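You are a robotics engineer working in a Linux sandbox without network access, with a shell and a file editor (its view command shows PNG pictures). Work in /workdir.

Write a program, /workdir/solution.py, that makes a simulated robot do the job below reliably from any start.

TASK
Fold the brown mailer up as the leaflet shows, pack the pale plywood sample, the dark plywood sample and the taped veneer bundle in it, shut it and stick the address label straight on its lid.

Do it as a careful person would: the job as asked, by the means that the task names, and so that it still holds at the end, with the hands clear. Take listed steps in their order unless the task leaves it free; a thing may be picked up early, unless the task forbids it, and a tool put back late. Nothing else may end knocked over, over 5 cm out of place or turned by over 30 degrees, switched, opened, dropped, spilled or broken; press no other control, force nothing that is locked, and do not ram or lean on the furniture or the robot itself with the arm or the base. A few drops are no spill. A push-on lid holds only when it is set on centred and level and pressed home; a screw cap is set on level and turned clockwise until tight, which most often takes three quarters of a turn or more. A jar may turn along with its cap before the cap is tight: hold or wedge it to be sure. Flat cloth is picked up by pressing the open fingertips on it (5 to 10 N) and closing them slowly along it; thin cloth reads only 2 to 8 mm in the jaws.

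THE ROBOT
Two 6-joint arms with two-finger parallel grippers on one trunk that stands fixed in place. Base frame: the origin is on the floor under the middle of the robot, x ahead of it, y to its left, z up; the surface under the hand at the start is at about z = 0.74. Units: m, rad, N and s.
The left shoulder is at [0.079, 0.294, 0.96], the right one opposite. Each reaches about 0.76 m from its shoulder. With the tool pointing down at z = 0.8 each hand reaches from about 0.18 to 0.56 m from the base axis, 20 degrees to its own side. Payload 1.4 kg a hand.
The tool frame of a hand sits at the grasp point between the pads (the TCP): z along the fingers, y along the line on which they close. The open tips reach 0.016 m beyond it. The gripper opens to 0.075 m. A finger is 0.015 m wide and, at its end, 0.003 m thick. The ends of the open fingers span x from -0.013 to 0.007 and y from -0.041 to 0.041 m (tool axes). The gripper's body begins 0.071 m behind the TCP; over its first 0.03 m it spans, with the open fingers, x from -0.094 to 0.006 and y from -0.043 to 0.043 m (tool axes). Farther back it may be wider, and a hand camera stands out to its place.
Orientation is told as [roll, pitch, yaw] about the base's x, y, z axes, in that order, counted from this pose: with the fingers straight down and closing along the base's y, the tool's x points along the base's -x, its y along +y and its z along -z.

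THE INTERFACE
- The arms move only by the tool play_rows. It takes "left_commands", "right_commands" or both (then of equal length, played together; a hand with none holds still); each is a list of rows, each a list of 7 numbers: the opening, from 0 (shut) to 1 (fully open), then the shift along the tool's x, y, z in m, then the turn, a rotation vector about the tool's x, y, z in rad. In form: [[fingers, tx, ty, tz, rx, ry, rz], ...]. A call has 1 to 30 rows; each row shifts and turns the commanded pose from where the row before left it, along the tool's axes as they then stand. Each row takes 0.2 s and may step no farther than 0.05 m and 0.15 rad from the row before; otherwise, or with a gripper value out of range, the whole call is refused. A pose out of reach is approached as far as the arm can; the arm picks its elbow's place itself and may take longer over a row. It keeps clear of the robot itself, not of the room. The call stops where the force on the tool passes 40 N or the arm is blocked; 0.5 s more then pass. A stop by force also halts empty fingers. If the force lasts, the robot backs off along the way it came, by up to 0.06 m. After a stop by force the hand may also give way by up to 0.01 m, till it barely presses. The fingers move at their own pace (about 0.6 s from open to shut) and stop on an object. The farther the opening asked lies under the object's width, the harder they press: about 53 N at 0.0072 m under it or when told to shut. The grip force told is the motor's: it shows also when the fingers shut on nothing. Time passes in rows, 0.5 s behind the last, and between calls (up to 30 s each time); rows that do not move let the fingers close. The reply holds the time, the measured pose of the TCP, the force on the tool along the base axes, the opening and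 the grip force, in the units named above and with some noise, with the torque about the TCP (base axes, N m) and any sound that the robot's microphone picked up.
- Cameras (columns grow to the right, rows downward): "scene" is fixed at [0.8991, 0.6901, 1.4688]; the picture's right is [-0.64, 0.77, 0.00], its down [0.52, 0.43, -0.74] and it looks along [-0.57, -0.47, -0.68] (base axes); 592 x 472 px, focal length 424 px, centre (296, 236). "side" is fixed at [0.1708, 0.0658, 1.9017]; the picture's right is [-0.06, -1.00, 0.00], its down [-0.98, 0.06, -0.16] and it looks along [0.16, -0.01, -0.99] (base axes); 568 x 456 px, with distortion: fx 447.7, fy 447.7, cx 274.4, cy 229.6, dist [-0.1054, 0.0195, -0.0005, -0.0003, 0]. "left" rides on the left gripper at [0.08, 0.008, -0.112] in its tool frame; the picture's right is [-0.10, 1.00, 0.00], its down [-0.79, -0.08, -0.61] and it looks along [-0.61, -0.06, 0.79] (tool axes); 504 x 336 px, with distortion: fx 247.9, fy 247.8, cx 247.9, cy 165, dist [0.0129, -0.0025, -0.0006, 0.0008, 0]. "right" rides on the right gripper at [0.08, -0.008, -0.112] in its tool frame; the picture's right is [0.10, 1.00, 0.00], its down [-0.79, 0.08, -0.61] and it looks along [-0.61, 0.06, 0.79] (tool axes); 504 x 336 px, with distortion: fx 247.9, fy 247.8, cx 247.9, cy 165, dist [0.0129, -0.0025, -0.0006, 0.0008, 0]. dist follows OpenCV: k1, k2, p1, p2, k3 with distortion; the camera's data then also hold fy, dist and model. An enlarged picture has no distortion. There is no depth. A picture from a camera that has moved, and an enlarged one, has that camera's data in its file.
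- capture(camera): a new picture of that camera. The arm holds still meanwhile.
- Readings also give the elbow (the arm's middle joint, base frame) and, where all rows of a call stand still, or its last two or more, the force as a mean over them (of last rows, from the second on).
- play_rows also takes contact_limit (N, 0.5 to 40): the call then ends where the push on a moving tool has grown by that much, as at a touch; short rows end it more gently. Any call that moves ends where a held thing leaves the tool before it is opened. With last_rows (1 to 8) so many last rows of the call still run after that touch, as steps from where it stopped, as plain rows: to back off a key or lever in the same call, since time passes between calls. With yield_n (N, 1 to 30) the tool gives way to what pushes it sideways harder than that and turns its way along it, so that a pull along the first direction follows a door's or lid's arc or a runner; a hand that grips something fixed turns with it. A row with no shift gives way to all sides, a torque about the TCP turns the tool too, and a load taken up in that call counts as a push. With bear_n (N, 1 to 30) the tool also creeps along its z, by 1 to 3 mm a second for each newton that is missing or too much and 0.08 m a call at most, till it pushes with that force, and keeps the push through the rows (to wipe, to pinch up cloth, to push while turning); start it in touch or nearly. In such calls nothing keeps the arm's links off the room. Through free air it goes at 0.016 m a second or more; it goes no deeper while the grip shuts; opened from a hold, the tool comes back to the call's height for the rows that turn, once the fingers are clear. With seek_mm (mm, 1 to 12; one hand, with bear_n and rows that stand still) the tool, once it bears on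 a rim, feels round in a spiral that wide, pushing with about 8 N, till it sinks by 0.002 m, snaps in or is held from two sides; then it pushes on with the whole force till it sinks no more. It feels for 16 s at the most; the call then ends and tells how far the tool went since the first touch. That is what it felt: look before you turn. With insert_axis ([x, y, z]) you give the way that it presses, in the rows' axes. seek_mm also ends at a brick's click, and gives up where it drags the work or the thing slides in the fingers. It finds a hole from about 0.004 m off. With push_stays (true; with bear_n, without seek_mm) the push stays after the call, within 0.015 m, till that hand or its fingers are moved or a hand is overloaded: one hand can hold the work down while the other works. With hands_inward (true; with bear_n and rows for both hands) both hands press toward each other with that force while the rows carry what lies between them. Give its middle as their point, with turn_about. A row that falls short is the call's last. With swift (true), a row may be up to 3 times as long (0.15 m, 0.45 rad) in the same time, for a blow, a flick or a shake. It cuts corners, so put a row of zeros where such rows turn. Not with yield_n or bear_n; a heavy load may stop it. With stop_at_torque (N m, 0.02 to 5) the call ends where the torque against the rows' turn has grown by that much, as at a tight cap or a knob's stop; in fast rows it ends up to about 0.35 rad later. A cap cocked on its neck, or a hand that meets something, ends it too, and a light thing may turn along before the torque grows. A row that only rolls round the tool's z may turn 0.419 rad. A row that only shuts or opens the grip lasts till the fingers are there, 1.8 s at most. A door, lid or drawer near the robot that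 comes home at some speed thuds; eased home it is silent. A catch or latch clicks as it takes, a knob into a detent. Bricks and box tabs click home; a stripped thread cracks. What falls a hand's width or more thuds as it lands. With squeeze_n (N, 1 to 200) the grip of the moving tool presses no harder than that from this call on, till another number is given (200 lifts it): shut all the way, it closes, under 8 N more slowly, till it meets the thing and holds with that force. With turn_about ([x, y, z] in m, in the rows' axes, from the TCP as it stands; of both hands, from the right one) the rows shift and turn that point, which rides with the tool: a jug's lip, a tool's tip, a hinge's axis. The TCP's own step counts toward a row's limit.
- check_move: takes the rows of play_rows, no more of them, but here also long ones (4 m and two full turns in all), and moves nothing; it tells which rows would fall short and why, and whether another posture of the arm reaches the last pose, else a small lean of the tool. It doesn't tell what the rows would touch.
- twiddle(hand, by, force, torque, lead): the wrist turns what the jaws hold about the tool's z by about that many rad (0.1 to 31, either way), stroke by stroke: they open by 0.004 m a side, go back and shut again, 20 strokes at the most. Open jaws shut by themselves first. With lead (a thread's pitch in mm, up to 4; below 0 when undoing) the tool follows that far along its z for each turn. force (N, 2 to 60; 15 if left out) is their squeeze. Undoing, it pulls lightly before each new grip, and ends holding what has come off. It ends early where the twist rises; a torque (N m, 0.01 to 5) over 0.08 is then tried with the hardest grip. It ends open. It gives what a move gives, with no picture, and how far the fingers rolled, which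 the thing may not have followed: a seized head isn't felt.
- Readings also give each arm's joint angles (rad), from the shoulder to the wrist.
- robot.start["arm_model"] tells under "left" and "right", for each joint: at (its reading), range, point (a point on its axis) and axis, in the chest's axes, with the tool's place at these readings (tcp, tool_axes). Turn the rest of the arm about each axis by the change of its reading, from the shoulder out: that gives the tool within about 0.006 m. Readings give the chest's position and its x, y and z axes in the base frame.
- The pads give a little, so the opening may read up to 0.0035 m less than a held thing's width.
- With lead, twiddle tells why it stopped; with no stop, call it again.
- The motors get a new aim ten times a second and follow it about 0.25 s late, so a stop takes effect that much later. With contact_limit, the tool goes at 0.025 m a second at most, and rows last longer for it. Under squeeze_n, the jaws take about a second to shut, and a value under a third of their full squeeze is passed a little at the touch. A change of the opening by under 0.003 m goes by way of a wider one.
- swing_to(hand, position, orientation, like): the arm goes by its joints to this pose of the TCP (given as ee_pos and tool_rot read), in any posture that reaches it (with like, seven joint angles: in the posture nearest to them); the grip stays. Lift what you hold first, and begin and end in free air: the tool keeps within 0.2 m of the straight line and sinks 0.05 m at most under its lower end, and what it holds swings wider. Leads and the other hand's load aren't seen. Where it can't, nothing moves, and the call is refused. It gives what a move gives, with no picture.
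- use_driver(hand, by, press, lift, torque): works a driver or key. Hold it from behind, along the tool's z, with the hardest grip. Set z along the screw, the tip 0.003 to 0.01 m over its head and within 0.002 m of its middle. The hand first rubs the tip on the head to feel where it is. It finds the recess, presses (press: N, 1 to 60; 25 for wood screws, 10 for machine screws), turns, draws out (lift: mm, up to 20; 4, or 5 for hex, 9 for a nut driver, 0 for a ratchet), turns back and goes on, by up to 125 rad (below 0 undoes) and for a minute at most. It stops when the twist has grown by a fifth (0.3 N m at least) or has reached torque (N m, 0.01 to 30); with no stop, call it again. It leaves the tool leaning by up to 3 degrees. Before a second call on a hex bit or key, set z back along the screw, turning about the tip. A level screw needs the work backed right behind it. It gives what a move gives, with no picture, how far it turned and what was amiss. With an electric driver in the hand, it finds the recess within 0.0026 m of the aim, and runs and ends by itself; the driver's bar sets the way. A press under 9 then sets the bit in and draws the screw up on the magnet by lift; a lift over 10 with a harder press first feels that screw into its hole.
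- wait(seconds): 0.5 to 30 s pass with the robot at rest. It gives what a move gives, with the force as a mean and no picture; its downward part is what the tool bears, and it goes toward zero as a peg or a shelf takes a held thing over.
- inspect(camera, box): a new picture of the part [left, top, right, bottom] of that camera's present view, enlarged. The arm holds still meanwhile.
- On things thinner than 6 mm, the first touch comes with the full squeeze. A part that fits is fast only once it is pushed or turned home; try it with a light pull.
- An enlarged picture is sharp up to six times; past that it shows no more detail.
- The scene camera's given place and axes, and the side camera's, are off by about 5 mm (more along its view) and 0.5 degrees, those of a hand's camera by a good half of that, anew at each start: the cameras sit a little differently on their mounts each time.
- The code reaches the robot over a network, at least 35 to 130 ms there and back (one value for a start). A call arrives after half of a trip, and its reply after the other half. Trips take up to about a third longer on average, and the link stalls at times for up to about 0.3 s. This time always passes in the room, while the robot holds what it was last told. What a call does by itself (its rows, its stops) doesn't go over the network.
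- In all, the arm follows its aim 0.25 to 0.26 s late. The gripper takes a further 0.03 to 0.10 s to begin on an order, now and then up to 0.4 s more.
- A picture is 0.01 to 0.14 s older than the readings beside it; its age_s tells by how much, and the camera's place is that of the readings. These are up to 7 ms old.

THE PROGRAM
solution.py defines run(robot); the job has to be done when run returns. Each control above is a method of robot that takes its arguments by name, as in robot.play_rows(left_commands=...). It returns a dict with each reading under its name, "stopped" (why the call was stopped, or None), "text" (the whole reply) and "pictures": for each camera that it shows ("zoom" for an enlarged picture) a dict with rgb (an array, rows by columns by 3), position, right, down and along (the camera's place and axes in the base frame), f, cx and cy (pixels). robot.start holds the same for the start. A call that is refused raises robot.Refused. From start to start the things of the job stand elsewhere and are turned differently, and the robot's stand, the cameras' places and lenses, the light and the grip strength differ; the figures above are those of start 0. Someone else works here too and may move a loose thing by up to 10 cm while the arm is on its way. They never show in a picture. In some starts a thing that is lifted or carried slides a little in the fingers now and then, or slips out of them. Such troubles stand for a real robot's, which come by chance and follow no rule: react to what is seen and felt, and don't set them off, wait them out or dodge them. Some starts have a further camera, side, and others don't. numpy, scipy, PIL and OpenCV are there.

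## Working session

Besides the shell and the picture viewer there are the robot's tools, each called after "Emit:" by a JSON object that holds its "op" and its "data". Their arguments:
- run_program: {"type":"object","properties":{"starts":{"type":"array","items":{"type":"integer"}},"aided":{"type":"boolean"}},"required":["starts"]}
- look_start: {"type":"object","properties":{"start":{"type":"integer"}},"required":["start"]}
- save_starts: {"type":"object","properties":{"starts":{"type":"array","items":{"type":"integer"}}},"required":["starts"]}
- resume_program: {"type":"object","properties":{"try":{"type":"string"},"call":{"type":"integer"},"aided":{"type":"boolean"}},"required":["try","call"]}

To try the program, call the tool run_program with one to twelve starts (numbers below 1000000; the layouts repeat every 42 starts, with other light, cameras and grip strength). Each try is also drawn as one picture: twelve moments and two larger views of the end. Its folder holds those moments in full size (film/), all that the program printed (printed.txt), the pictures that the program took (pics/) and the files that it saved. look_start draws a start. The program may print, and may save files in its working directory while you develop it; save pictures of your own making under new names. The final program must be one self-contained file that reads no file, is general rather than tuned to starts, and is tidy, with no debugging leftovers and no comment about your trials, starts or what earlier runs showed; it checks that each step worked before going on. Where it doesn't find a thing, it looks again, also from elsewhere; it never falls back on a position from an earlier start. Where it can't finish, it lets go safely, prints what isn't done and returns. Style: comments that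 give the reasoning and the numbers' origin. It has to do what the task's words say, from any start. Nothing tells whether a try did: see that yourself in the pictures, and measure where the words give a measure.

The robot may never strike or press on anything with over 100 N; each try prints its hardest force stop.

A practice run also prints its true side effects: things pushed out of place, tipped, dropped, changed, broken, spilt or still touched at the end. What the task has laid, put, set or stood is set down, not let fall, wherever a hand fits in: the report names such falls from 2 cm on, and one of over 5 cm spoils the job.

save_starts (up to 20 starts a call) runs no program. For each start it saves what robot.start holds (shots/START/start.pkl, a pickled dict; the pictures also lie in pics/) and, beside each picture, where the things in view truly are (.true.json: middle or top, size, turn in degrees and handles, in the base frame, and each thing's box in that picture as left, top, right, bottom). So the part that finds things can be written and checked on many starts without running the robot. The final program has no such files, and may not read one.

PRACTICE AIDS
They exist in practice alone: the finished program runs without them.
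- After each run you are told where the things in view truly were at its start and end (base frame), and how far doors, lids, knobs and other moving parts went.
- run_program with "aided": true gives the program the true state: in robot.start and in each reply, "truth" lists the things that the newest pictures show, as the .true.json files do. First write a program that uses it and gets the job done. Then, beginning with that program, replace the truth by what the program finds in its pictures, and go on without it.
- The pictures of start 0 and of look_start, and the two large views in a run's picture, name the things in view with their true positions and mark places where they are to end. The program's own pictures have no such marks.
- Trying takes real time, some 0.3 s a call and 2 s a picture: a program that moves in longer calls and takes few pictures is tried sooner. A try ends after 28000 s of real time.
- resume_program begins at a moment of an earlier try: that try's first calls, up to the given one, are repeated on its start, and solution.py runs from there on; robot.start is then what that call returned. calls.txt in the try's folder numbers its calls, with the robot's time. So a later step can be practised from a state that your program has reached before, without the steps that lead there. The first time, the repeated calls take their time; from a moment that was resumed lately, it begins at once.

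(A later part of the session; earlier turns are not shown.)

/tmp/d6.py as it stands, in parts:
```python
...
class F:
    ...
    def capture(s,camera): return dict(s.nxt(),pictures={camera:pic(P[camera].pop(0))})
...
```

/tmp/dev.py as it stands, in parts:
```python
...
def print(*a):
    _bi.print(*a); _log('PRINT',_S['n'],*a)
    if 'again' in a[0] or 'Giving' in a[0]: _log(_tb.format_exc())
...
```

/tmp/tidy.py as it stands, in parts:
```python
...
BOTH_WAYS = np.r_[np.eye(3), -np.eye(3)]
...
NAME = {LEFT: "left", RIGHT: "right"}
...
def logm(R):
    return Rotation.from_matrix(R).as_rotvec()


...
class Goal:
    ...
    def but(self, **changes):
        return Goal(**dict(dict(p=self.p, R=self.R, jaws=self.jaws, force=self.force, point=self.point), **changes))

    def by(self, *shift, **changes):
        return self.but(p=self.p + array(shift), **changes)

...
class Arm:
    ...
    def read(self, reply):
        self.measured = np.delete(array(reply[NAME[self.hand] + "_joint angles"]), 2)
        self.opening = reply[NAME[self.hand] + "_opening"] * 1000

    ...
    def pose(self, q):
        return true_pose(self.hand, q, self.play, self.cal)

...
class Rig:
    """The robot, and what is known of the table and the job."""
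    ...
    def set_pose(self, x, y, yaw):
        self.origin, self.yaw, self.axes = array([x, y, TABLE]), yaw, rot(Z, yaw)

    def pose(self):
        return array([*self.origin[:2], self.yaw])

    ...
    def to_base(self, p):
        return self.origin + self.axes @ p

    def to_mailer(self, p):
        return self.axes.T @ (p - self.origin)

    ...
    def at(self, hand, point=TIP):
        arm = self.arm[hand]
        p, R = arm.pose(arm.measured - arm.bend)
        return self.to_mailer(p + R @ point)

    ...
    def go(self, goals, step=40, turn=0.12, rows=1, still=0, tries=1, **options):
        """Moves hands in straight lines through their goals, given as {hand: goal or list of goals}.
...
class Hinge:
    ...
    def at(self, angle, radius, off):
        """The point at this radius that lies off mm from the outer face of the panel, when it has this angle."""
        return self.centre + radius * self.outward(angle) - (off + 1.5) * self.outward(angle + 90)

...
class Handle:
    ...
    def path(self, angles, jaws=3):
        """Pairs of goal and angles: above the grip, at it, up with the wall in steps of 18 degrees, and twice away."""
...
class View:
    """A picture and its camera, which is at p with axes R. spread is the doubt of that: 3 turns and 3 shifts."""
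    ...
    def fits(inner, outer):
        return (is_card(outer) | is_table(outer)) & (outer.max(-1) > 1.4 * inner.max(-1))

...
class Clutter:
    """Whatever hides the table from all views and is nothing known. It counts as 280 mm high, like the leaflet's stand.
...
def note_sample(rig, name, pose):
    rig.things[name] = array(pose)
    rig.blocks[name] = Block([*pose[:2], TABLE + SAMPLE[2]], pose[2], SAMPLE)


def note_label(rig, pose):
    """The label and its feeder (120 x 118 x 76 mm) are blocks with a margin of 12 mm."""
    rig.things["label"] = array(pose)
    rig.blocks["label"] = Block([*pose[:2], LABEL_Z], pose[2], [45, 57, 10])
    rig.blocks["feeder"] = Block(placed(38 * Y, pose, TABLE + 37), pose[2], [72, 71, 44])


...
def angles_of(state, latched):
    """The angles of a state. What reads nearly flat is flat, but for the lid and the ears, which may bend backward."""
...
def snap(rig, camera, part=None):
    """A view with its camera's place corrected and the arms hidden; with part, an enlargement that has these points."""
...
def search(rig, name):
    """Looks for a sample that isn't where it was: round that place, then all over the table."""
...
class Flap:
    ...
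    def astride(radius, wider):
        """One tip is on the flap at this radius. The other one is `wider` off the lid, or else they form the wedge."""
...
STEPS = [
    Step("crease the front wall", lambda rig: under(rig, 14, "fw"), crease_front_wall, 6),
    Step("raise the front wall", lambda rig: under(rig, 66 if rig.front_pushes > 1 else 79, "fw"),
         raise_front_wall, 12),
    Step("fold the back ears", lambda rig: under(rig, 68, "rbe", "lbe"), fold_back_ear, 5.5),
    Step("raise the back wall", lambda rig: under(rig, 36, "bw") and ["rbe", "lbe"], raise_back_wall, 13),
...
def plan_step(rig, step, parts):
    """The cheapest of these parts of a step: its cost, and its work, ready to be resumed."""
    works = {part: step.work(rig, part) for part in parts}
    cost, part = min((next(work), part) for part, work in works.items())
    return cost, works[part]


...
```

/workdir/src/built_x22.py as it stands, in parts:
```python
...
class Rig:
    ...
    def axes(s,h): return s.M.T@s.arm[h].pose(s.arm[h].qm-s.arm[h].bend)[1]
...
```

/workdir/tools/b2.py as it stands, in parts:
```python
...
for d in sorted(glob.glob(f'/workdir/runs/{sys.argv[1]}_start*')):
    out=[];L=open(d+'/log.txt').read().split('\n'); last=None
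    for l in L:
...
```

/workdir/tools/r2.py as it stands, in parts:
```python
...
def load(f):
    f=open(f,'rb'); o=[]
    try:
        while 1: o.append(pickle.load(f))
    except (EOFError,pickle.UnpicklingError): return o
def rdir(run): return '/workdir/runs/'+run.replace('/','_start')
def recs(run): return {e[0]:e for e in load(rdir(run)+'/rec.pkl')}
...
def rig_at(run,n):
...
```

```bash
cd /workdir; python3 - <<'E'
exec(open('/workdir/tools/r2.py').read())
import re
# for every run of 073-075: the first roll's holder position at the latch, attempts, pose
for d in sorted(glob.glob('runs/07[345]_start*')):
    run=d.split('/')[1].replace('_start','/')
    L=open(d+'/log.txt').read().splitlines()
    steps=[(i,l) for i,l in enumerate(L) if l.startswith('STEP roll')]
    if not steps: continue
    R=recs(run)
    for i,l in steps:
        if "'row', 'low'" not in l: continue
        a=int(re.search(r'call (\d+)',l).group(1))
        fl=[x for x in L[i+1:] if x.startswith('  fit')]
        nxt=[x for x in L[i+1:] if x.startswith('STEP')]
        if not nxt: b=max(R)
        else: b=int(re.search(r'call (\d+)',nxt[0]).group(1))
        ok = bool(nxt) and "'row', 'low'" not in nxt[0]
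        rig=rig_at(run,b-8)
        best=None
        for n in range(a,b):
            if n not in R: continue
            e=R[n]; rig.set_pose(*e[3])
            for h in NAME: vars(rig.arm[h]).update(e[1][h])
            for h in NAME:
                arm=rig.arm[h]; F=rig.axes.T@arm.force
                if 6<arm.opening<13 and F[2]<-10 and best is None and rig.at(h,arm.point)[2]<30:
                    o=rig.arm[-h]
                    best=f"work {NAME[h][0]}{rig.at(h,arm.point).round()} hold {rig.at(-h,o.point).round()} o{o.opening:.0f} pose {rig.pose().round()} bw{rig.angles['bw']:.0f} fw{rig.angles['fw']:.0f} "+' '.join(f"{k}{rig.angles[k]:.0f}" for k in ('rbe','lbe','rfe','lfe'))
        print(run,'OK ' if ok else 'BAD',b-a,best)
E
```

```text
073/348 OK  40 work l[-93.  -4.  19.] hold [102.  31.  39.] o2 pose [ 434.   36. -106.] bw40 fw86 rbe83 lbe87 rfe88 lfe85
073/349 OK  37 work l[-93.  -2.  23.] hold [101.  29.  37.] o2 pose [ 461.   50. -112.] bw41 fw85 rbe82 lbe85 rfe82 lfe84
073/350 OK  37 work r[93. -8. 16.] hold [-102.   29.   38.] o2 pose [397. -61. -82.] bw38 fw85 rbe85 lbe88 rfe81 lfe83
073/351 OK  38 work l[-94.  -5.  21.] hold [101.  28.  35.] o2 pose [ 418.  100. -102.] bw39 fw85 rbe84 lbe85 rfe81 lfe85
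073/352 OK  43 work r[ 95. -14.  23.] hold [-100.   27.   35.] o2 pose [403. 162. -97.] bw42 fw83 rbe90 lbe80 rfe85 lfe82
073/353 OK  38 work l[-93.  -7.  20.] hold [101.  31.  39.] o2 pose [ 422.   88. -105.] bw42 fw81 rbe83 lbe84 rfe86 lfe86
073/354 OK  38 work l[-93.  -6.  20.] hold [101.  29.  39.] o2 pose [ 398.   76. -107.] bw42 fw86 rbe85 lbe85 rfe80 lfe87
073/355 OK  37 work l[-88.  -3.  20.] hold [101.  29.  35.] o2 pose [ 424.   53. -103.] bw41 fw84 rbe84 lbe85 rfe82 lfe86
073/356 OK  38 work r[ 94. -10.  21.] hold [-103.   25.   35.] o2 pose [387.  71. -79.] bw42 fw85 rbe87 lbe82 rfe83 lfe89
073/357 OK  52 work r[ 93. -12.  19.] hold [-102.   29.   35.] o2 pose [422.  65. -75.] bw41 fw81 rbe84 lbe84 rfe87 lfe87
073/358 OK  51 work r[ 92. -19.  21.] hold [-101.   25.   34.] o2 pose [412.  64. -75.] bw41 fw83 rbe87 lbe80 rfe84 lfe82
073/359 OK  37 work l[-94.  -4.  20.] hold [98. 29. 34.] o2 pose [ 433.   89. -107.] bw41 fw84 rbe86 lbe87 rfe84 lfe85
074/360 OK  39 work l[-92.  -9.  17.] hold [103.  29.  37.] o2 pose [ 417.  -35. -108.] bw41 fw84 rbe86 lbe90 rfe86 lfe81
074/362 OK  51 work r[91. -7. 15.] hold [-102.   28.   38.] o2 pose [385. -59. -80.] bw41 fw85 rbe83 lbe83 rfe81 lfe85
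074/363 OK  37 work l[-94.  -7.  20.] hold [101.  28.  39.] o2 pose [ 426.   12. -103.] bw40 fw86 rbe81 lbe85 rfe85 lfe83
074/365 OK  52 work l[-89.  -9.  24.] hold [104.  25.  29.] o2 pose [ 449.   27. -100.] bw41 fw84 rbe85 lbe84 rfe85 lfe83
074/366 OK  39 work l[-94.  -3.  24.] hold [102.  30.  36.] o2 pose [ 424.  128. -108.] bw40 fw85 rbe87 lbe82 rfe83 lfe86
074/367 OK  38 work l[-92.  -5.  22.] hold [102.  30.  37.] o2 pose [ 401.   45. -105.] bw40 fw87 rbe83 lbe84 rfe83 lfe82
074/368 OK  37 work r[93. -7. 21.] hold [-99.  27.  34.] o2 pose [408.  23. -77.] bw40 fw84 rbe90 lbe83 rfe88 lfe84
074/369 OK  40 work l[-94.  -4.  22.] hold [101.  31.  38.] o2 pose [ 429.   20. -109.] bw40 fw85 rbe82 lbe81 rfe84 lfe87
074/370 OK  44 work r[ 94. -13.  25.] hold [-103.   29.   35.] o2 pose [ 424.  117. -105.] bw40 fw84 rbe83 lbe87 rfe85 lfe85
074/371 OK  37 work l[-93.  -5.  18.] hold [102.  31.  37.] o2 pose [ 416.   55. -110.] bw42 fw85 rbe85 lbe87 rfe86 lfe87
074/372 OK  37 work l[-93.  -5.  18.] hold [102.  33.  36.] o2 pose [ 387.  114. -104.] bw41 fw84 rbe85 lbe81 rfe88 lfe86
075/361 BAD 17 None
075/361 BAD 4 None
075/361 BAD 4 None
075/361 BAD 4 None
075/361 BAD 4 None
075/361 BAD 4 None
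075/373 OK  38 work r[91. -8. 17.] hold [-100.   29.   36.] o2 pose [390.  23. -78.] bw38 fw84 rbe85 lbe87 rfe85 lfe86
075/374 OK  37 work l[-95.  -6.  19.] hold [102.  30.  39.] o2 pose [ 383.    5. -101.] bw41 fw85 rbe82 lbe83 rfe81 lfe90
075/375 OK  37 work l[-94.  -4.  23.] hold [100.  30.  38.] o2 pose [ 433.   -7. -110.] bw41 fw85 rbe83 lbe86 rfe82 lfe85
075/376 OK  50 work r[ 91. -12.  29.] hold [-102.   29.   36.] o2 pose [ 430.  177. -102.] bw39 fw84 rbe86 lbe89 rfe81 lfe89
075/377 OK  56 work l[-94.  -0.  22.] hold [101.  30.  37.] o2 pose [ 415.   22. -106.] bw41 fw84 rbe84 lbe86 rfe83 lfe90
075/378 OK  50 work l[-90.  -7.  22.] hold [100.  29.  37.] o2 pose [ 407.   18. -105.] bw41 fw83 rbe86 lbe84 rfe84 lfe89
075/379 OK  38 work r[ 93. -12.  22.] hold [-100.   26.   33.] o2 pose [ 417.  135. -104.] bw40 fw86 rbe88 lbe82 rfe80 lfe84
075/380 OK  41 work r[ 90. -23.  26.] hold [-102.   26.   33.] o2 pose [389.  97. -94.] bw39 fw84 rbe86 lbe86 rfe86 lfe87
075/381 OK  37 work l[-92.  -6.  17.] hold [101.  29.  40.] o2 pose [ 409.   72. -108.] bw41 fw86 rbe84 lbe86 rfe83 lfe86
075/406 BAD 65 work l[-91.  -6.  17.] hold [102.  29.  37.] o2 pose [ 413.  119. -104.] bw41 fw79 rbe84 lbe88 rfe86 lfe85
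075/406 BAD 53 work l[-95. -14.  14.] hold [97. 28. 38.] o2 pose [ 411.  118. -104.] bw46 fw80 rbe84 lbe88 rfe85 lfe85
075/406 BAD 64 work l[-96. -11.  15.] hold [97. 25. 36.] o2 pose [ 426.  158. -104.] bw45 fw78 rbe84 lbe87 rfe86 lfe86
075/406 BAD 55 work l[-96. -11.  15.] hold [98. 26. 35.] o2 pose [ 425.  161. -104.] bw47 fw80 rbe84 lbe87 rfe86 lfe85
075/406 BAD 68 work l[-95. -12.  17.] hold [97. 25. 35.] o2 pose [ 422.  124. -103.] bw45 fw79 rbe84 lbe87 rfe86 lfe86
075/406 BAD 53 work l[-96. -11.  15.] hold [96. 26. 37.] o2 pose [ 422.  127. -104.] bw47 fw80 rbe83 lbe87 rfe86 lfe85
075/407 OK  51 work l[-92.  -6.  24.] hold [102.  27.  36.] o2 pose [ 420.   46. -108.] bw42 fw84 rbe87 lbe82 rfe81 lfe85
```

View /workdir/runs/075_start406/film/09_1182s.png

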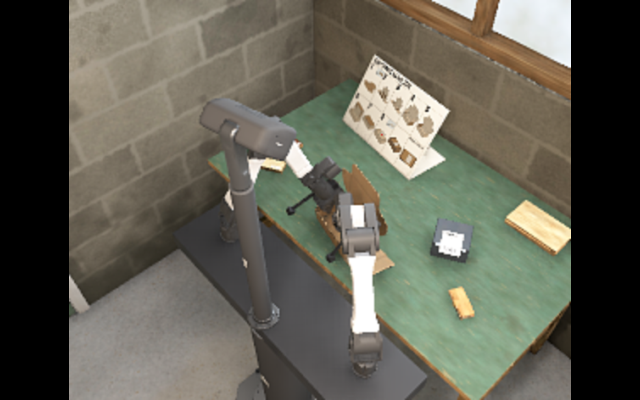

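```bash
cd /workdir; cat tidy/t1_mailer.py; grep -n "class Handle" -A75 tidy/t2_plan.py
```

```text
# ======================================================================================================================
# The mailer
# ======================================================================================================================

def mirrored(half):
    return half + [(-x, y) for x, y in half[::-1]]


def side_panels(side, sign):
    """The panels that the right side ("r", 1) and the left side ("l", -1) each have."""
    def panel(parent, crease, outline):
        return parent, (sign * crease, 0), (sign, 0), [(sign * x, y) for x, y in outline]

    ear = [(100, 66), (154.6, 66), (158.6, 70), (158.6, 107.6), (133.4, 121.2), (100, 123.6)]
    return {
        side + "fe": panel("fw", 100, [(x, -y) for x, y in ear]),
        side + "be": panel("bw", 100, ear),
        side + "ow": panel("base", 103.3, [(103.3, -63.2), (166.3, -63.2), (166.3, 63.2), (103.3, 63.2)]),
        side + "wt": panel(side + "ow", 166.3, [(166.3, -59), (173.1, -59), (173.1, 59), (166.3, 59)]),
        side + "iw": panel(side + "wt", 173.1, [(173.1, -58.8), (235.8, -56.2), (235.8, 56.2), (173.1, 58.8)]),
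        side + "lw": panel("l", 92, [(92, 238.8), (147, 220), (147, 178.8), (132.6, 155.6), (120.6, 140.8),
                                     (110.6, 133.6), (100.6, 129.6), (92, 128.4)]),
    }


# The die cut, as measured on the flat blank; the card is 3 mm thick. For each panel: the panel that it hangs on, a
# point of the crease between them, the direction from there into the panel, and its outline.
# fw is the front wall, bw the back wall, l the lid and tf its tuck flap. After r or l for the side, fe and be are the
# front and back ear, ow, wt and iw the outer wall, wall top and inner wall, and lw is the lid's wing.
TUCK_CORNER = [(65.2 + 23 * np.cos(a), 280.2 + 23 * np.sin(a)) for a in rad(np.linspace(0, 90, 4))]
PANELS = {
    "base": (None, None, None, mirrored([(103.3, -61.5), (103.3, 61.5)])),
    "fw": ("base", (0, -61.5), (0, -1),
           mirrored([(0, -114.6), (7.8, -117.8), (11, -125.6), (101.2, -125.6), (101.2, -61.5)])[:-1]),
    "bw": ("base", (0, 61.5), (0, 1), mirrored([(101.2, 61.5), (101.2, 124.3)])),
    "l": ("bw", (0, 124.3), (0, 1), mirrored([(93.4, 124.3), (93.4, 244.2)])),
    "tf": ("l", (0, 244.2), (0, 1), mirrored([(88.2, 244.2)] + TUCK_CORNER)),
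    **side_panels("r", 1),
    **side_panels("l", -1),
}

# A crease is a spring that yields when it is bent far; its stiffness (N m per rad) goes with its length.
STIFFNESS = {"fw": 0.45, "bw": 0.5, "l": 0.45, "tf": 0.43, "fe": 0.145, "be": 0.145, "ow": 0.3, "wt": 0.3, "iw": 0.3,
             "lw": 0.27}


def moment(name, angle, rest):
    """The moment (N mm) that holds a crease at this angle; it yields once it is 10 + 0.36 * angle from its rest."""
    stiffness = STIFFNESS.get(name) or STIFFNESS[name[1:]]
    return 1000 * stiffness * rad(max(0, min(angle - rest, 0.36 * angle + 10)))


def sprung(angle):
    """Where a crease comes to rest after it has been held at this angle: to stand upright it must go to some 145."""
    return max(0, min(0.6 * angle, 0.75 * (angle - 18)))


def sign_of(name):
    return 1 if name[0] == "r" else -1


def bent(angles, **changes):
    return dict(angles, **changes)


def fold(angles):
    """For each panel, the rotation and shift that take its flat points to where they are at these angles."""
    return folded(tuple(angles.items()))


@lru_cache(4096)
def folded(angle_items):
    angles, poses = dict(angle_items), {}
    for name, (parent, crease, outward, _) in PANELS.items():
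        if parent is None:  # the lid's weight can tip the base up about its back crease, by the angle "tilt"
            R, hinge = rot(-X, angles.get("tilt", 0)), array([0, 61.5, 1.5])
            poses[name] = R, hinge - R @ hinge
        else:
            R, hinge = rot([outward[1], -outward[0], 0], angles.get(name, 0)), array([*crease, 1.5])
            R_parent, shift = poses[parent]
            poses[name] = R_parent @ R, R_parent @ (hinge - R @ hinge) + shift
    return poses


def on_panel(angles, name, x, y, z=1.5):
    """Where a point of the flat blank is at these angles; z is 0 on the outer face and 3 on the inner one."""
    R, shift = fold(angles)[name]
    return R @ array([x, y, z]) + shift


class Hinge:
    """The crease of a panel, abreast of the panel's point x, y, with polar coordinates round it."""

    def __init__(self, angles, name, x, y):
        parent, crease, outward, _ = PANELS[name]
        R, shift = fold(angles)[parent]
        self.name = name
        self.radius = (array([x, y]) - crease) @ outward
        self.centre = R @ [*(array([x, y]) - self.radius * array(outward)), 1.5] + shift
        self.flat, self.normal = R @ [*outward, 0], R[:, 2]

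    def outward(self, angle):
        return self.flat * np.cos(rad(angle)) + self.normal * np.sin(rad(angle))

    def at(self, angle, radius, off):
        """The point at this radius that lies off mm from the outer face of the panel, when it has this angle."""
        return self.centre + radius * self.outward(angle) - (off + 1.5) * self.outward(angle + 90)

    def polar(self, p, off):
        """The inverse of at: the angle and the radius."""
        along, up = (p - self.centre) @ self.flat, (p - self.centre) @ self.normal
        radius = np.hypot(along, up)
        angle = deg(np.arctan2(up, along) + np.arcsin(min(1, (off + 1.5) / radius)))
        return (angle + 90) % 360 - 90, radius


341:class Handle:
342-    """A grip from above on the front wall or a back ear, by which its wall is set to the angles `up`.
343-
344-    The grip is at the panel's point x, y; the hand leans in the panel's plane and has its camera on this side.
345-    """
346-
347-    def __init__(self, name, up, x, y, lean, camera):
348-        self.name, self.up, self.x, self.y, self.lean, self.camera = name, up, x, y, lean, camera
349-        self.wall = "fw" if name == "fw" else "bw"
350-
351-    def goal(self, angles, jaws=0, back=0, force=(0, 0, 0)):
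352-        outward = -1 if self.name == "fw" else 1
353-        panel, shift = fold(angles)[self.name]
354-        R = rot(panel[:, 2], np.sign(self.x) * self.lean) @ frame(-outward * panel[:, 1], self.camera * panel[:, 0])
355-        goal = Goal(panel @ [self.x, outward * self.y, 1.5] + shift - back * R[:, 2], R, jaws, force)
356-        goal.handle = self
357-        return goal
358-
359-    def eased(self, angles):
360-        """Three sets of angles through which the wall is let back to where it will rest."""
361-        top = bent(angles, **self.up)
362-        if self.name == "fw":
363-            return [bent(top, fw=min(top["fw"], max(angles["fw"], 87)))] * 3
364-        return [bent(top, bw=a) for a in np.linspace(top["bw"], max(angles["bw"], sprung(top["bw"])), 3)]
365-
366-    def path(self, angles, jaws=3):
367-        """Pairs of goal and angles: above the grip, at it, up with the wall in steps of 18 degrees, and twice away."""
368-        count = int(abs(self.up[self.wall] - angles[self.wall]) / 18) + 1
369-        first, *rising = [bent(angles, **{k: angles[k] + (a - angles[k]) * i / count for k, a in self.up.items()})
370-                          for i in range(count + 1)]
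371-        return ([(self.goal(first, 28, back), first) for back in (55, 0)]
372-                + [(self.goal(state, jaws), state) for state in rising]
373-                + [(self.goal(state, 28, 55), state) for state in self.eased(angles)[::2]])
374-
375-
376-def handle_stages(angles, name, up):
377-    """The stages of taking a handle. Grips are some 25 mm below the upper edge, and upright hands are liked best."""
378-    if name == "fw":
379-        spots = [(x, 98, abs(x) / 40 - 0.8) for x in (-62, -32, 32, 62)]
380-        leans, upright = range(-50, 51, 10), 0
381-    else:
382-        spots = [(sign_of(name) * x, y, cost) for x, y, cost in ((132, 98, 0), (142, 96, 0.2), (143, 83, 0.5))]
383-        leans, upright = range(-130, 31, 5), (angles["bw"] + up["bw"]) / 2 - 90
384-    paths, costs = zip(*[(Handle(name, up, x, y, lean, camera).path(angles), cost + ((lean - upright) / 40) ** 2)
385-                         for x, y, cost in spots for lean in leans for camera in (1, -1) if abs(lean - upright) < 60])
386-    return [Posed([path[i][0] for path in paths], state, {name: 60}, array(costs) / len(paths[0]))
387-            for i, (_, state) in enumerate(paths[0])]
388-
389-
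390-def by_handle(name, up):
391-    """Holds in which a hand grips a Handle."""
392-    def holds(rig, hand, stages):
393-        own = handle_stages(rig.angles, name, up)
394-        rated = [rate_goals(rig, hand, stage.goals, stage.angles, stage.touch) for stage in own]
395-        worst = np.max([cost for _, _, cost in rated], 0)
396-        ok = np.flatnonzero(worst < np.inf)
397-        if not len(ok):
398-            return []
399-        _, B, cost = rated[-3]  # with the wall up
400-        for angles in all_angles(stages):
401-            cost[ok] = np.maximum(cost[ok], cramp(room(rig, B[ok], bent(angles, **up), {name: 60})))
402-        cost += worst + own[0].cost * len(own)
403-        return [(cost[i], own[-3].goals[i], B[i]) for i in np.argsort(cost)[:30] if cost[i] < np.inf]
404-
405-    return holds
406-
407-
408-def front_up(angle=87):
409-    """The front wall as a handle. Beyond 88 degrees the lower edges of its ears jam on the base."""
410-    return "fw", {"fw": angle, "tilt": 0}
411-
412-
413-def back_up(ear, angle):
414-    """A folded back ear as a handle for the back wall."""
415-    return ear, {"bw": angle, ear: 88}
416-
```

```bash
cd /workdir; cat tools/mkt.py; ls -t tools | head -20; sed -n '/^# *DEV\|^import pickle/,$p' solution.py | tail -90; grep -n "LATCHED =" -B2 -A3 tidy/*.py; grep -n "class Rig" -A60 tidy/t0_arm.py
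```

```text
# mkt.py [dev] [OUT]: builds the tidy program; with dev, appends the logging wrapper
import sys
parts=['t0_arm','t1_mailer','t2_plan','t3_pictures','t4_table','t5_shape','t6_look','t7_walls','t8_move','t9_lid','tz_job']
s=''.join(open(f'/workdir/tidy/{n}.py').read() for n in parts)
args=sys.argv[1:]
if 'dev' in args: s+=open('/workdir/tools/devwrap.py').read(); args.remove('dev')
open(args[0] if args else '/workdir/solution.py','w').write(s)
long=[(i+1,len(l)) for i,l in enumerate(s.split('\n')) if len(l)>120]
print(len(s.split('\n')),'lines; too long:',long[:40])
truths.pkl
r2.py
b2.py
replay.py
devwrap.py
eq.sh
cmp.py
mock.py
mock2.py
sub2.py
undef.py
mkt.py
cals.pkl
r.py
csim.py
refit.py
brief.sh
o.py
mk.py
fb.py
import pickle as _pk, traceback as _tb, builtins as _bi
_LOG=open('log.txt','w'); _LK=open('fits.pkl','wb'); _REC=open('rec.pkl','wb'); _S={'n':0}
def _log(*a): _bi.print(*a,file=_LOG,flush=True)
def print(*a):
    _bi.print(*a); _log('PRINT',_S['n'],*a)
    if 'again' in a[0] or 'Giving' in a[0]: _log(_tb.format_exc())
def _wrap(name,before=None,after=None):
    old=globals()[name]
    def new(*a,**k):
        if before: before(*a,**k)
        r=old(*a,**k)
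        if after: after(r,*a,**k)
        return r
    globals()[name]=new
def _r(v,n=0): return np.round(array(v,float),n).tolist() if n else np.round(array(v,float)).astype(int).tolist()
_hear=Rig.hear
def _h(s,reply):
    _hear(s,reply); _S['n']+=1; _S['rig']=s
    _pk.dump((_S['n'],{h:dict(vars(a)) for h,a in s.arm.items()},{k:v for k,v in s.last.items() if k not in('pictures','arm_model')},s.pose()),_REC)
    t=reply.get('text',''); snd=[w for w in('click','thud','crack') if w in t]
    if reply.get('stopped') or snd: _log('  call',_S['n'],'t',reply.get('t'),snd,str(reply.get('stopped'))[:150])
Rig.hear=_h
def _fm(r,views,guess,likely,hidden):
    g=_S['rig']
    vs=[dict(pic={**v._pic,'rgb':cv2.imencode('.png',v._pic['rgb'])[1]},open=cv2.imencode('.png',v.open)[1],R=v.R,p=v.p,spread=v.spread) for v in views]
    _pk.dump(dict(n=_S['n'],views=vs,guess=guess,likely=likely,hidden=hidden,state=r[0],share=r[1],latched=set(g.latched),things=dict(g.things),packed=dict(g.packed),clutter=g.blocks['clutter'].gap.astype(np.float16),table=g.blocks['clutter'].table),_LK); _LK.flush(); _REC.flush()
    _log('  fit',_S['n'],round(r[1],2),_r(r[0][:3]),' '.join(f'{k}{a:.0f}' for k,a in zip(UNKNOWNS[3:],r[0][3:]) if abs(a)>8))
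_vi=View.__init__
def _v(s,pic): _vi(s,pic); s._pic=pic
View.__init__=_v
_wrap('fit_mailer',after=_fm)
_wrap('survey',after=lambda r,g:_log('SURVEY',_S['n'],_r(g.pose()),{k:_r(v) for k,v in g.things.items()},list(g.fixed)))
_wrap('learn',after=lambda r,*a:_S.setdefault('fit',[]).append(int(r)))
_wrap('calibrate',after=lambda r,g,h:_log('  calibrate',h,_S.pop('fit'),_r(deg(g.arm[h].cal[:6]),1)))
_wrap('perform',before=lambda g,step,parts,elsewhere:_log('STEP',step.name,parts,elsewhere,'call',_S['n'],'t',g.last['t'],'cpu',round(time.process_time())))
_wrap('plan_step',after=lambda r,g,*a:g is _S['rig'] and _log('  cost',round(float(r[0]),1)))
_wrap('slide',before=lambda g,way:_log('  slide',_S['n'],_r(way[0]),_r(way[-1])))
_wrap('seek',after=lambda r,g,name,v:_log('  seek',_S['n'],name,r and round(r,1),_r(g.things[name])))
_wrap('fetch',after=lambda r,g,name,h,take,put,height:_log('  fetch',_S['n'],name,h,r,_r(put.p)))
_wrap('fit_label',after=lambda r,*a:_log('  label on feeder',_S['n'],_r(r[0]),round(r[1],2)))
_wrap('fit_sheet',after=lambda r,*a:_log('  sheet',_S['n'],_r(r[0]),round(r[1],2)))
_wrap('fit_block',after=lambda r,v,p,half,z,*a:780<z<812 and _log('  label on lid',_S['n'],_r(r[0]-p,1),round(r[1],2)))
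_wrap('run',after=lambda r,robot:_log('END calls',_S['n'],'t',_S['rig'].last['t'],'cpu',round(time.process_time())))
tidy/t5_shape.py-8-RANGES = {"fw": (0, 120), "bw": (0, 100), "l": (-40, 104), "tf": (-12, 124), "fe": (-44, 150), "be": (-44, 150),
tidy/t5_shape.py-9-          "ow": (0, 104), "lw": (-12, 140)}
tidy/t5_shape.py:10:LATCHED = {"ow": 90, "wt": 82, "iw": 96, "fe": 90, "be": 90}  # the angles of a side whose tabs are home
tidy/t5_shape.py-11-CORNERS = [np.c_[panel[3], np.full(len(panel[3]), 1.5)] for panel in PANELS.values()]
tidy/t5_shape.py-12-
tidy/t5_shape.py-13-
270:class Rig:
271-    """The robot, and what is known of the table and the job."""
272-
273-    def __init__(self, robot):
274-        self.robot = robot
275-        self.last = robot.start  # the newest readings
276-        self.arm = {hand: Arm(hand, robot.start) for hand in NAME}
277-        self.cameras = {name: View(picture) for name, picture in robot.start["pictures"].items()}
278-        self.fixed = {name: np.zeros(6) for name in ("scene", "side") if name in self.cameras}  # their learnt errors
279-        self.angles = {name: 0 for name in UNKNOWNS[3:]}  # the creases as they are believed to be
280-        self.seen = dict(self.angles)  # and as they were last seen
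281-        self.things = {}  # poses of the samples and the label
282-        self.blocks = {}  # what the hands must keep clear of, besides the table and the mailer
283-        self.held = {}  # for a hand that grips a handle: that handle and the angles before
284-        self.shunned = {}  # added cost of the grips on an ear that have slipped
285-        self.wary = False  # whether the hands travel with extra room
286-        self.clicks = 0
287-        self.front_pushes = 0
288-        self.latched = set()  # the sides whose tabs are home
289-        self.packed = {}  # places of the samples in the mailer
290-        self.label_plan = None  # how the label will be laid, while the right hand holds it
291-        self.label_laid = False
292-        self.label_askew = None  # its angle on the lid, once it has been seen there
293-        self.set_pose(400, 0, -90)
294-
295-    # ---- frames ----
296-
297-    def set_pose(self, x, y, yaw):
298-        self.origin, self.yaw, self.axes = array([x, y, TABLE]), yaw, rot(Z, yaw)
299-
300-    def pose(self):
301-        return array([*self.origin[:2], self.yaw])
302-
303-    def moved(self, pose):
304-        """A copy to plan with, in which the mailer has this pose."""
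305-        rig = copy.copy(self)
306-        rig.set_pose(*pose)
307-        return rig
308-
309-    def posed(self, **angles):
310-        """A copy to plan with, in which the mailer has these angles."""
311-        rig = copy.copy(self)
312-        rig.angles = bent(self.angles, **angles)
313-        return rig
314-
315-    def to_base(self, p):
316-        return self.origin + self.axes @ p
317-
318-    def to_mailer(self, p):
319-        return self.axes.T @ (p - self.origin)
320-
321-    def base_pose(self, x, y, yaw):
322-        return (*self.to_base([x, y, 0])[:2], self.yaw + yaw)
323-
324-    def into(self, goal, pose):
325-        """A goal that is given in the frame of a thing at this pose, in the mailer's frame."""
326-        turn = self.axes.T @ rot(Z, pose[2])
327-        return goal.but(p=self.to_mailer([*pose[:2], TABLE]) + turn @ goal.p, R=turn @ goal.R, force=turn @ goal.force)
328-
329-    # ---- where the hands are ----
330-
```

```bash
cd /workdir; cat tidy/t6_look.py; sed -n 1,75p tidy/t3_pictures.py; grep -n "class Arm" -A40 tidy/t0_arm.py; grep -n "rig.fixed\|rig.cameras" tidy/*.py
```

```text
# ======================================================================================================================
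# Looking
# ======================================================================================================================

# Postures, which mirror each other for the two arms. AWAY is out of the other arm's way and hides little of the table.
# In WATCH the hand's camera sees the mailer from its side. The LOOKS all face the middle of the table from 110 mm up
# or more, with each joint at very different angles, so that each of the arm's errors shows.
AWAY = array([-0.2, 0.2, 1.3, 1.5, 1.57, 0])
WATCH = ik(RIGHT, array([275.0, -262, 1020]) - aim(30, 60) @ TIP, aim(30, 60))[0]
LOOKS = array([[-0.1, 0.35, 1.84, 1.1, 1.04, -0.32], [0.07, -0.38, 2.24, 0.76, 1.08, -0.61],
               [0.34, -0.22, 2.79, -0.41, 1.3, -1.46], [1.01, 0.29, 2.25, -0.19, 2, -1.45],
               [0.68, 0.45, 1.86, 0.32, 1.86, -1.55], [0.74, 0.98, 0.82, 1.1, 1.25, -1.14],
               [1.03, 0.49, 1.62, 1.25, 2.02, -0.27], [0.96, 0.95, 0.82, 1.37, 1.92, 1.13],
               [0.28, 0.27, 2.29, -0.13, 1.18, 1.81]])


def snap(rig, camera, part=None):
    """A view with its camera's place corrected and the arms hidden; with part, an enlargement that has these points."""
    arm = next((arm for hand, arm in rig.arm.items() if NAME[hand] == camera), None)
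    if part is None:
        rig.hear(rig.robot.capture(camera=camera))
        view = View(rig.last["pictures"][camera])
    else:
        whole = rig.cameras[camera]
        U = whole.pixel(part, true_camera(arm.hand, arm.measured, arm.play, arm.cal) if arm
                        else whole.moved(rig.fixed[camera]))
        low = np.clip(U.min(0), 0, whole.size - 60)
        high = np.clip(U.max(0), low + 59, whole.size - 1)
        rig.hear(rig.robot.inspect(camera=camera, box=[int(edge) for edge in (*low, *high)]))
        view = View(rig.last["pictures"]["zoom"])
        # Enlargements are taken after the survey, which leaves this much doubt.
        view.spread = np.r_[[rad(0.2)] * 3, [1.5] * 3] if arm else np.r_[[rad(0.08)] * 3, [1] * 3]
    if arm:  # the camera's place is told more finely than the joint angles, so these are worked out from it
        axes, place = mount(arm.hand)
        R = view.R @ axes.T
        view.q, view.play = ik(arm.hand, view.p - R @ place, R)[0], arm.play
        view.R, view.p = true_camera(arm.hand, view.q, view.play, arm.cal)
    else:
        view.R, view.p = view.moved(rig.fixed[camera])
    for arm in rig.arm.values():
        hide_arm(view, arm)
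    return view


def gaze(rig, hand, p, far, slant=25):
    """Points a hand's camera at p (base frame) from this far, rather steeply, with p clear of the fingers."""
    axes, place = mount(hand)
    Rs = rig.axes.T @ POSES
    rays = Rs @ axes @ unit([0, -0.1, 1])
    slants = deg(np.arccos(-rays[:, 2]))
    Rs, rays, slants = (values[slants < 50] for values in (Rs, rays, slants))
    P = rig.to_mailer(p) - far * rays + Rs @ (TIP - place)
    Q, B, cost = rate(rig, hand, P, Rs, 75, rig.angles)
    cost += crowd(apart(B, rig.balls(-hand)) - 30) + cramp(room(rig, B, rig.angles) / 2)
    if cost.min() == np.inf:
        raise Trouble(f"the {NAME[hand]} hand can't look there")
    best = np.argmin(cost + (slants / slant) ** 2 + (norm(Q - rig.arm[hand].q, axis=1) / 2.5) ** 2)
    travel(rig, hand, Goal(P[best], Rs[best], 75), 75)


def gazes(rig, spots, far, z=TABLE):
    """Views of these places, each by the hand on that side, as far as the arms can give them."""
    views = []
    for x, y in spots:
        hand = LEFT if y > 0 else RIGHT
        with suppress(Trouble):
            gaze(rig, hand, array([x, y, z]), far)
            views.append(snap(rig, NAME[hand]))
    return views


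def calibrate(rig, hand):
    """Learns an arm's errors from the flat blank, and gives the views that were taken for it."""
    def sight():
        views.append(snap(rig, NAME[hand]))
        return learn(arm, views[-1], rig.pose())

    arm, views, fitting = rig.arm[hand], [], 0
    for q in (*LOOKS, WATCH):
        rig.go_by_joints({hand: q})
        fitting += sight()
    for spot in ((0, 0, 0), (0, 180, 0), (-140, 0, 0), (140, 0, 0), (0, -60, 0)):
        if fitting < 9:  # the blank lies far out, so the hand aims at it
            with suppress(Trouble):
                make_room_for(rig, hand)
                gaze(rig, hand, rig.to_base(spot), 300)
                fitting += sight()
    if fitting < 3:
        raise Trouble(f"the {NAME[hand]} hand's pictures don't fit the flat mailer")
    for view in views:
        view.R, view.p = true_camera(hand, view.q, view.play, arm.cal)
    return views


def survey(rig):
    """Finds the flat blank, learns the errors of cameras and arms from it, and maps the table."""
    rig.go_by_joints({hand: AWAY for hand in NAME}, 75)
    views = [snap(rig, camera) for camera in rig.fixed]
    pose, score = find_blank(views)
    if score < 0.4:
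        raise Trouble("the flat mailer was not found")
    rig.set_pose(*pose)
    for camera, view in zip(rig.fixed, views):
        rig.fixed[camera] = camera_error(view, pose, prior_of(view.spread), (16, 10, 6, 4, 3, 3))[0]
        view.R, view.p = view.moved(rig.fixed[camera])
    rig.blocks["unmapped"] = Block([840, 0, 880], 0, [300, 900, 140])  # tall things stand on the far half
    for hand in NAME:
        views += calibrate(rig, hand)
        rig.go_by_joints({hand: AWAY})
        views += gazes(rig, [(400, -430 * hand), (520, -330 * hand)], 430)
        rig.go_by_joints({hand: AWAY})
    del rig.blocks["unmapped"]
    for more_spots in ([], [(x, y) for y in (520, 300, -300, -520) for x in (280, 560)]):
        views += gazes(rig, more_spots, 380)
        rig.go_by_joints({hand: AWAY for hand in NAME})
        samples, (label, score) = find_samples(views, footprint(rig, 5)), find_label(views)
        if len(samples) >= len(SAMPLES) and score >= 1:
            break
    else:
        raise Trouble("the samples and the label were not all found")
    for name, pose in zip(SAMPLES, samples):
        note_sample(rig, name, pose)
    note_label(rig, label)
    known = [block.away(GRID + block.centre * Z) < (45 if name == "feeder" else 20)
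             for name, block in rig.blocks.items()]
    rig.blocks["clutter"] = Clutter(views, np.any([footprint(rig, 12), *known], 0))
    park(rig)


def look(rig):
    """Brings the mailer's pose and angles up to date, with the hands parked.

    If too little of its outline fits, wider pictures find roughly where it is, and the hands look from above.
    """
    rig.angles = angles_of(state_of(rig), rig.latched)
    state = state_of(rig)
    hidden = [side + panel for side in rig.latched for panel in LATCHED] + ["rlw", "llw"] * int(rig.angles["l"] > 75)
    likely = [name for name in CREASES if abs(rig.angles[name] - rig.seen[name]) > 5 and name not in hidden]
    for margin, from_above, enough in ((45, "side" not in rig.fixed, 0.85), (220, False, np.inf), (70, True, 0.78),
                                       (70, True, 0.75)):
        part = (placed(borders_of(rig.angles)[::4, None], rig.pose()) + margin * BOTH_WAYS).reshape(-1, 3)
        views = [snap(rig, camera, part) for camera in (*rig.fixed, "left", "right")]
        if from_above:
            for hand in NAME:
                with suppress(Trouble):
                    make_room_for(rig, hand)
                    gaze(rig, hand, rig.origin + 40 * Z, 380)
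                    views += [snap(rig, camera, part) for camera in (NAME[hand], "scene")]
            park(rig)
        for view in views:
            prepare(view, [block for name, block in rig.blocks.items() if name in SAMPLES], rig.blocks["clutter"])
        state, share = fit_mailer(views, state, likely, hidden)
        rig.set_pose(*state[:3])
        rig.angles = angles_of(state, rig.latched)
        if share > enough:
            rig.seen = dict(rig.angles)
            return
    raise Trouble("the mailer is not recognised")


def seek(rig, name, views):
    """Looks for a sample in these views and notes its pose. Gives how far its ends have moved, or None if unseen."""
    before = rig.things[name]
    others = [pose for other, pose in rig.things.items() if other not in (name, "label", *rig.packed)]
    found = [pose for pose in find_samples(views, footprint(rig, 4))
             if all(norm((pose - other)[:2]) > 40 for other in others)]
    for rough in sorted(found, key=lambda pose: norm((pose - before)[:2])):
        pose, share = max((fit_sample(views, rough + along * rot(Z, rough[2]) @ X) for along in (0, -20, 20)),
                          key=lambda fit: fit[1])
        if share > 0.35:
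            pose[2] -= 180 * round((pose[2] - before[2]) / 180)
            note_sample(rig, name, pose)
            return norm((pose - before) * [1, 1, 0.6])
    return None


def search(rig, name):
    """Looks for a sample that isn't where it was: round that place, then all over the table."""
    park(rig)
    for spots in ([rig.things[name][:2]], [(x, y) for y in (430, 200, -200, -430) for x in (330, 540)]):
        if seek(rig, name, [snap(rig, camera) for camera in rig.fixed] + gazes(rig, spots, 380)) is not None:
            return
    raise Trouble(f"the {name} is nowhere to be seen")


# ======================================================================================================================
# Pictures and edges
# ======================================================================================================================

GREEN = array([98, 123, 100.0])  # each picture is balanced so that the table top has this colour


class View:
    """A picture and its camera, which is at p with axes R. spread is the doubt of that: 3 turns and 3 shifts."""

    def __init__(self, picture):
        self.p, self.R = array(picture["position"]) * 1000, frame(picture["along"], picture["right"])
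        self.spread = np.r_[[rad(0.5)] * 3, 5, 5, 5]  # the task's figures for a fixed camera
        self.focal = array([picture["f"], picture.get("fy", picture["f"])])
        self.centre = array([picture["cx"], picture["cy"]])
        self.distortion = picture.get("dist", np.zeros(5))
        rgb = picture["rgb"].astype(np.float32)
        some = rgb[::4, ::4].reshape(-1, 3)
        green = some[(some[:, 1] > 1.1 * some[:, 0]) & (some[:, 1] > 1.05 * some[:, 2]) & (some[:, 1] > 45)]
        if len(green) > 150:
            clipped = (rgb[..., 0] > 250) & (rgb[..., 2] < 248)
            rgb = rgb * (GREEN / np.median(green, 0)).astype(np.float32)
            # Overexposed card gets its red back, which is 1.45 times its blue; white paper has a blue above 160.
            np.maximum(rgb[..., 0], 1.45 * rgb[..., 2], out=rgb[..., 0], where=clipped & (rgb[..., 2] < 160))
        self.rgb = cv2.GaussianBlur(rgb, (0, 0), 0.7)  # against the grain
        self.size = array(rgb.shape[1::-1])
        self.open = np.ones(rgb.shape[:2], np.uint8)  # the pixels that nothing hides
        self.q = self.play = None  # the arm's state, for a hand's camera

    def moved(self, error):
        return expm(error[:3]) @ self.R, self.p + error[3:]

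    def pixel(self, P, camera=None):
        """Where the points P are in the picture; camera is another pose (R, p) for it."""
        R, p = camera or (self.R, self.p)
        rays = (P - p) @ R
        U = (rays[..., :2] / np.maximum(rays[..., 2:], 5)).clip(-1.6, 1.6)
        k1, k2, p1, p2, _ = self.distortion
        if k1:
            x, y = U[..., 0], U[..., 1]
            square = x * x + y * y
            radial = 1 + k1 * square + k2 * square * square
            U = np.stack([x * radial + 2 * p1 * x * y + p2 * (square + 2 * x * x),
                          y * radial + p1 * (square + 2 * y * y) + 2 * p2 * x * y], -1)
        return U * self.focal + self.centre

    def sample(self, U, image=None):
        return cv2.remap(self.rgb if image is None else image, U[..., 0].astype(np.float32),
                         U[..., 1].astype(np.float32), cv2.INTER_LINEAR, borderMode=cv2.BORDER_REPLICATE)

    def within(self, U):
        return ((U > 3) & (U < self.size - 4)).all(-1)

    def shows(self, P, U):
        """Whether the points P, at the pixels U, are in front of the camera and not hidden."""
        ahead = (P - self.p) @ self.R[:, 2] > 0.55 * norm(P - self.p, axis=-1)
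        unhidden = self.sample(U[None] if U.ndim == 2 else U, self.open).reshape(U.shape[:-1]) > 0
        return self.within(U) & ahead & unhidden

    def hide(self, P):
        cv2.fillConvexPoly(self.open, cv2.convexHull(self.pixel(P).reshape(-1, 2).astype(np.int32)), 0)

    def normals(self, P, along, outward, camera=None):
        """The pixels of the edge points P and the edges' outward normals there."""
        U = self.pixel(P, camera)
        tangents = self.pixel(P + along, camera) - U
        N = tangents[:, ::-1] * [1, -1] / np.maximum(norm(tangents, axis=1), 1e-6)[:, None]
        return U, N * np.sign(dot(self.pixel(P + outward, camera) - U, N))[:, None]

    def find_edges(self, U, N, reach, contrast, fits, least):
        """Searches up to reach pixels from U along the normals N: which points have an edge, and where it is.

        contrast(fall, inner) scores the fall of colour over 2 pixels; fits(inner, outer) tests the colours 3 pixels
        to either side.
        """
224:class Arm:
225-    """One arm: its readings, its learnt errors and what it was last told.
226-
227-    q is the posture that is wanted, and command is q with the offsets for friction (play), force and trim. bend is
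228-    what the force bends the links by. An arm is astray when its commanded pose isn't known.
229-    """
230-
231-    def __init__(self, hand, reply):
232-        self.hand = hand
233-        self.cal = USUAL.copy()
234-        self.doubt = np.eye(len(USUAL))  # the covariance of cal, in units of SPREAD
235-        self.astray = False
236-        self.read(reply)
237-        self.jaws = self.opening
238-        self.rest()
239-
240-    def read(self, reply):
241-        self.measured = np.delete(array(reply[NAME[self.hand] + "_joint angles"]), 2)
242-        self.opening = reply[NAME[self.hand] + "_opening"] * 1000
243-
244-    def rest(self):
245-        """Takes the measured posture for the wanted one."""
246-        self.q, self.command = self.measured.copy(), self.measured.copy()
247-        self.play, self.bend, self.trim = np.zeros((3, 6))
248-        self.force, self.point = np.zeros(3), TIP
249-
250-    def state(self):
251-        return {key: getattr(self, key) for key in ("q", "command", "play", "bend", "trim", "force", "point", "jaws")}
252-
253-    def pose(self, q):
254-        return true_pose(self.hand, q, self.play, self.cal)
255-
256-    def solve(self, p, R, q=None):
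257-        """The readings that truly put the TCP at p, R (base frame), and their margin; q is a posture near by."""
258-        if q is None:
259-            q = ik(self.hand, p, R)[0]
260-        for _ in range(2):
261-            p_true, R_true = self.pose(q)
262-            p_read, R_read, _, _ = fk(self.hand, q)
263-            q, margin = ik(self.hand, p + p_read - p_true, R @ R_true.T @ R_read)
264-        return q, margin
tidy/t6_look.py:24:        whole = rig.cameras[camera]
tidy/t6_look.py:26:                        else whole.moved(rig.fixed[camera]))
tidy/t6_look.py:39:        view.R, view.p = view.moved(rig.fixed[camera])
tidy/t6_look.py:98:    views = [snap(rig, camera) for camera in rig.fixed]
tidy/t6_look.py:103:    for camera, view in zip(rig.fixed, views):
tidy/t6_look.py:104:        rig.fixed[camera] = camera_error(view, pose, prior_of(view.spread), (16, 10, 6, 4, 3, 3))[0]
tidy/t6_look.py:105:        view.R, view.p = view.moved(rig.fixed[camera])
tidy/t6_look.py:139:    for margin, from_above, enough in ((45, "side" not in rig.fixed, 0.85), (220, False, np.inf), (70, True, 0.78),
tidy/t6_look.py:142:        views = [snap(rig, camera, part) for camera in (*rig.fixed, "left", "right")]
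tidy/t6_look.py:181:        if seek(rig, name, [snap(rig, camera) for camera in rig.fixed] + gazes(rig, spots, 380)) is not None:
tidy/t9_lid.py:265:    middle, cameras = grip.p + HELD * grip.R[:, 1], list(rig.fixed)
tidy/t9_lid.py:334:    views += [snap(rig, camera, middle + 80 * BOTH_WAYS) for camera in rig.fixed]
```

```bash
cd /workdir; ls runs/075_start406/pics | head -12; cat > tools/mkres.py <<'E'
# mkres.py RUN CALL EXPERIMENT_FILE: builds a dev program that resumes the run RUN at CALL
import sys,subprocess,base64,zlib
subprocess.run(['python3','/workdir/tools/mkt.py','/tmp/tidy.py'],check=True)
exec(open('/workdir/tools/r2.py').read())
run,n,exp=sys.argv[1],int(sys.argv[2]),sys.argv[3]
e=recs(run)[n]; l=[l for l in fits(run) if l['n']<=n][-1]
cams={}
for f in sorted(glob.glob(rdir(run)+'/pics/000_*.json')):
    j=json.load(open(f)); name=os.path.basename(f)[4:-5]
    if name.endswith('true'): continue
    im=cv2.imread(f[:-5]+'.png'); j['shape']=im.shape; cams[name]=j
fixed={}
for d in l['views']:
    v=View({**d['pic'],'rgb':cv2.imdecode(d['pic']['rgb'],-1)})
    for name in ('scene','side'):
        if name in cams and norm(array(cams[name]['position'])*1000-v.p)<1:
            fixed[name]=np.r_[logm(d['R']@v.R.T),d['p']-v.p]
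state=dict(arms=e[1],pose=e[3],cams=cams,fixed=fixed,l={k:l[k] for k in('state','latched','packed','things','clutter','table')})
blob=base64.b64encode(zlib.compress(pickle.dumps(state))).decode()
s=open('/tmp/tidy.py').read()+open('/workdir/tools/devwrap.py').read()+f'''
import base64,zlib
_ST=_pk.loads(zlib.decompress(base64.b64decode("{blob}")))
def _restore(robot):
    class R: start=dict(robot.start,pictures={{k:dict(j,rgb=np.zeros(j['shape'],np.uint8)) for k,j in _ST['cams'].items()}})
    rig=Rig(R); rig.robot=robot; l=_ST['l']; _S['rig']=rig; _S['n']={n}
    rig.set_pose(*_ST['pose']); rig.latched=l['latched']; rig.angles=angles_of(l['state'],l['latched']); rig.seen=dict(rig.angles); rig.packed=l['packed']
    rig.fixed=_ST['fixed']; rig.front_pushes=2
    for h in NAME: vars(rig.arm[h]).update(_ST['arms'][h])
    for k,p in l['things'].items():
        if k=='label': note_label(rig,p)
        elif k not in rig.packed: note_sample(rig,k,p)
    c=rig.blocks['clutter']=Clutter.__new__(Clutter); c.gap=l['clutter'].astype(np.float32); c.table=l['table']
    return rig
'''+open(exp).read()
open('/workdir/solution.py','w').write(s); print(fixed, len(s))
E
cat > /tmp/exp1.py <<'E'
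def _truth(rig,tag):
    seen={}
    for cam in ('side','scene','right','left'):
        r=rig.robot.capture(camera=cam)
        for t in r.get('truth',[]): seen[t['name']]=t
    for k,t in seen.items():
        if 'left' in k or 'front wall' in k or 'back wall' in k or k=='brown mailer':
            p=t.get('middle') or t.get('top')
            _bi.print(tag,k,np.round(rig.to_mailer(array(p)*1000),1),t.get('size'))
    for cam in ('scene','right','side'):
        snap(rig,cam,rig.to_base([-97,0,40])+80*BOTH_WAYS)
_latch=latch
def latch(rig,hand,astride,clear,on_top,has):
    _latch(rig,hand,astride,clear,on_top,has)
def latch(rig, hand, astride, clear, on_top, has_clicked):
    arm = rig.arm[hand]
    rig.go({hand: astride.but(jaws=0)}, rows=3, still=6, squeeze_n=60)
    rig.go({hand: astride.but(jaws=0)}, still=3, squeeze_n=10)
    rig.go({hand: [astride.by(0, y, z, jaws=0, force=-12 * Z) for y, z in ((8, -2), (-8, -4), (0, -6))]}, step=4)
    _bi.print('clicked',has_clicked(),arm.opening)
    _truth(rig,'A')
    raise SystemError('stop')
def run(robot):
    rig=_restore(robot)
    step=STEPS[6]
    cost,work=plan_step(rig,step,step.undone(rig))
    try: next(work,None)
    except SystemError: pass
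E
python3 tools/mkres.py 075/406 576 /tmp/exp1.py; python3 - <<'E'
import json,glob
f=sorted(glob.glob('/workdir/shots/*/pics/*.true.json'))[0]
print(f, open(f).read()[:700])
E
```

```text
000_left.json
000_left.png
000_right.json
000_right.png
000_scene.json
000_scene.png
000_side.json
000_side.png
002_scene.json
002_scene.png
003_side.json
003_side.png
3553 lines; too long: []
{'scene': array([ 0. , -0. ,  0. , -1.8, -1.6,  2.8]), 'side': array([ 0. , -0. , -0. ,  1.5,  0.6, 10.1])} 233275
/workdir/shots/0/pics/000_left.true.json {"time_s": 0.0, "things": [{"name": "brown mailer", "centre": [0.357, -0.001, 0.741], "size": [0.206, 0.123, 0.003], "yaw": -69.0, "tilt": 0, "foot_top_z": [0.74, 0.743], "box": [12, -8, 203, 133]}, {"name": "pale plywood sample", "centre": [0.334, 0.464, 0.749], "size": [0.1, 0.048, 0.018], "yaw": 77.0, "tilt": 0, "foot_top_z": [0.74, 0.758], "box": [437, 18, 512, 84]}, {"name": "brown mailer inside", "top": [0.361, 0.001, 0.743], "size": [0.162, 0.096], "yaw": -69.0}, {"name": "dark plywood sample", "centre": [0.476, 0.33, 0.749], "size": [0.1, 0.048, 0.018], "yaw": -155.0, "tilt": 0, "foot_top_z": [0.74, 0.758], "box": [321, 118, 371, 178]}, {"name": "taped veneer bundle", "centre": [0.26
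```

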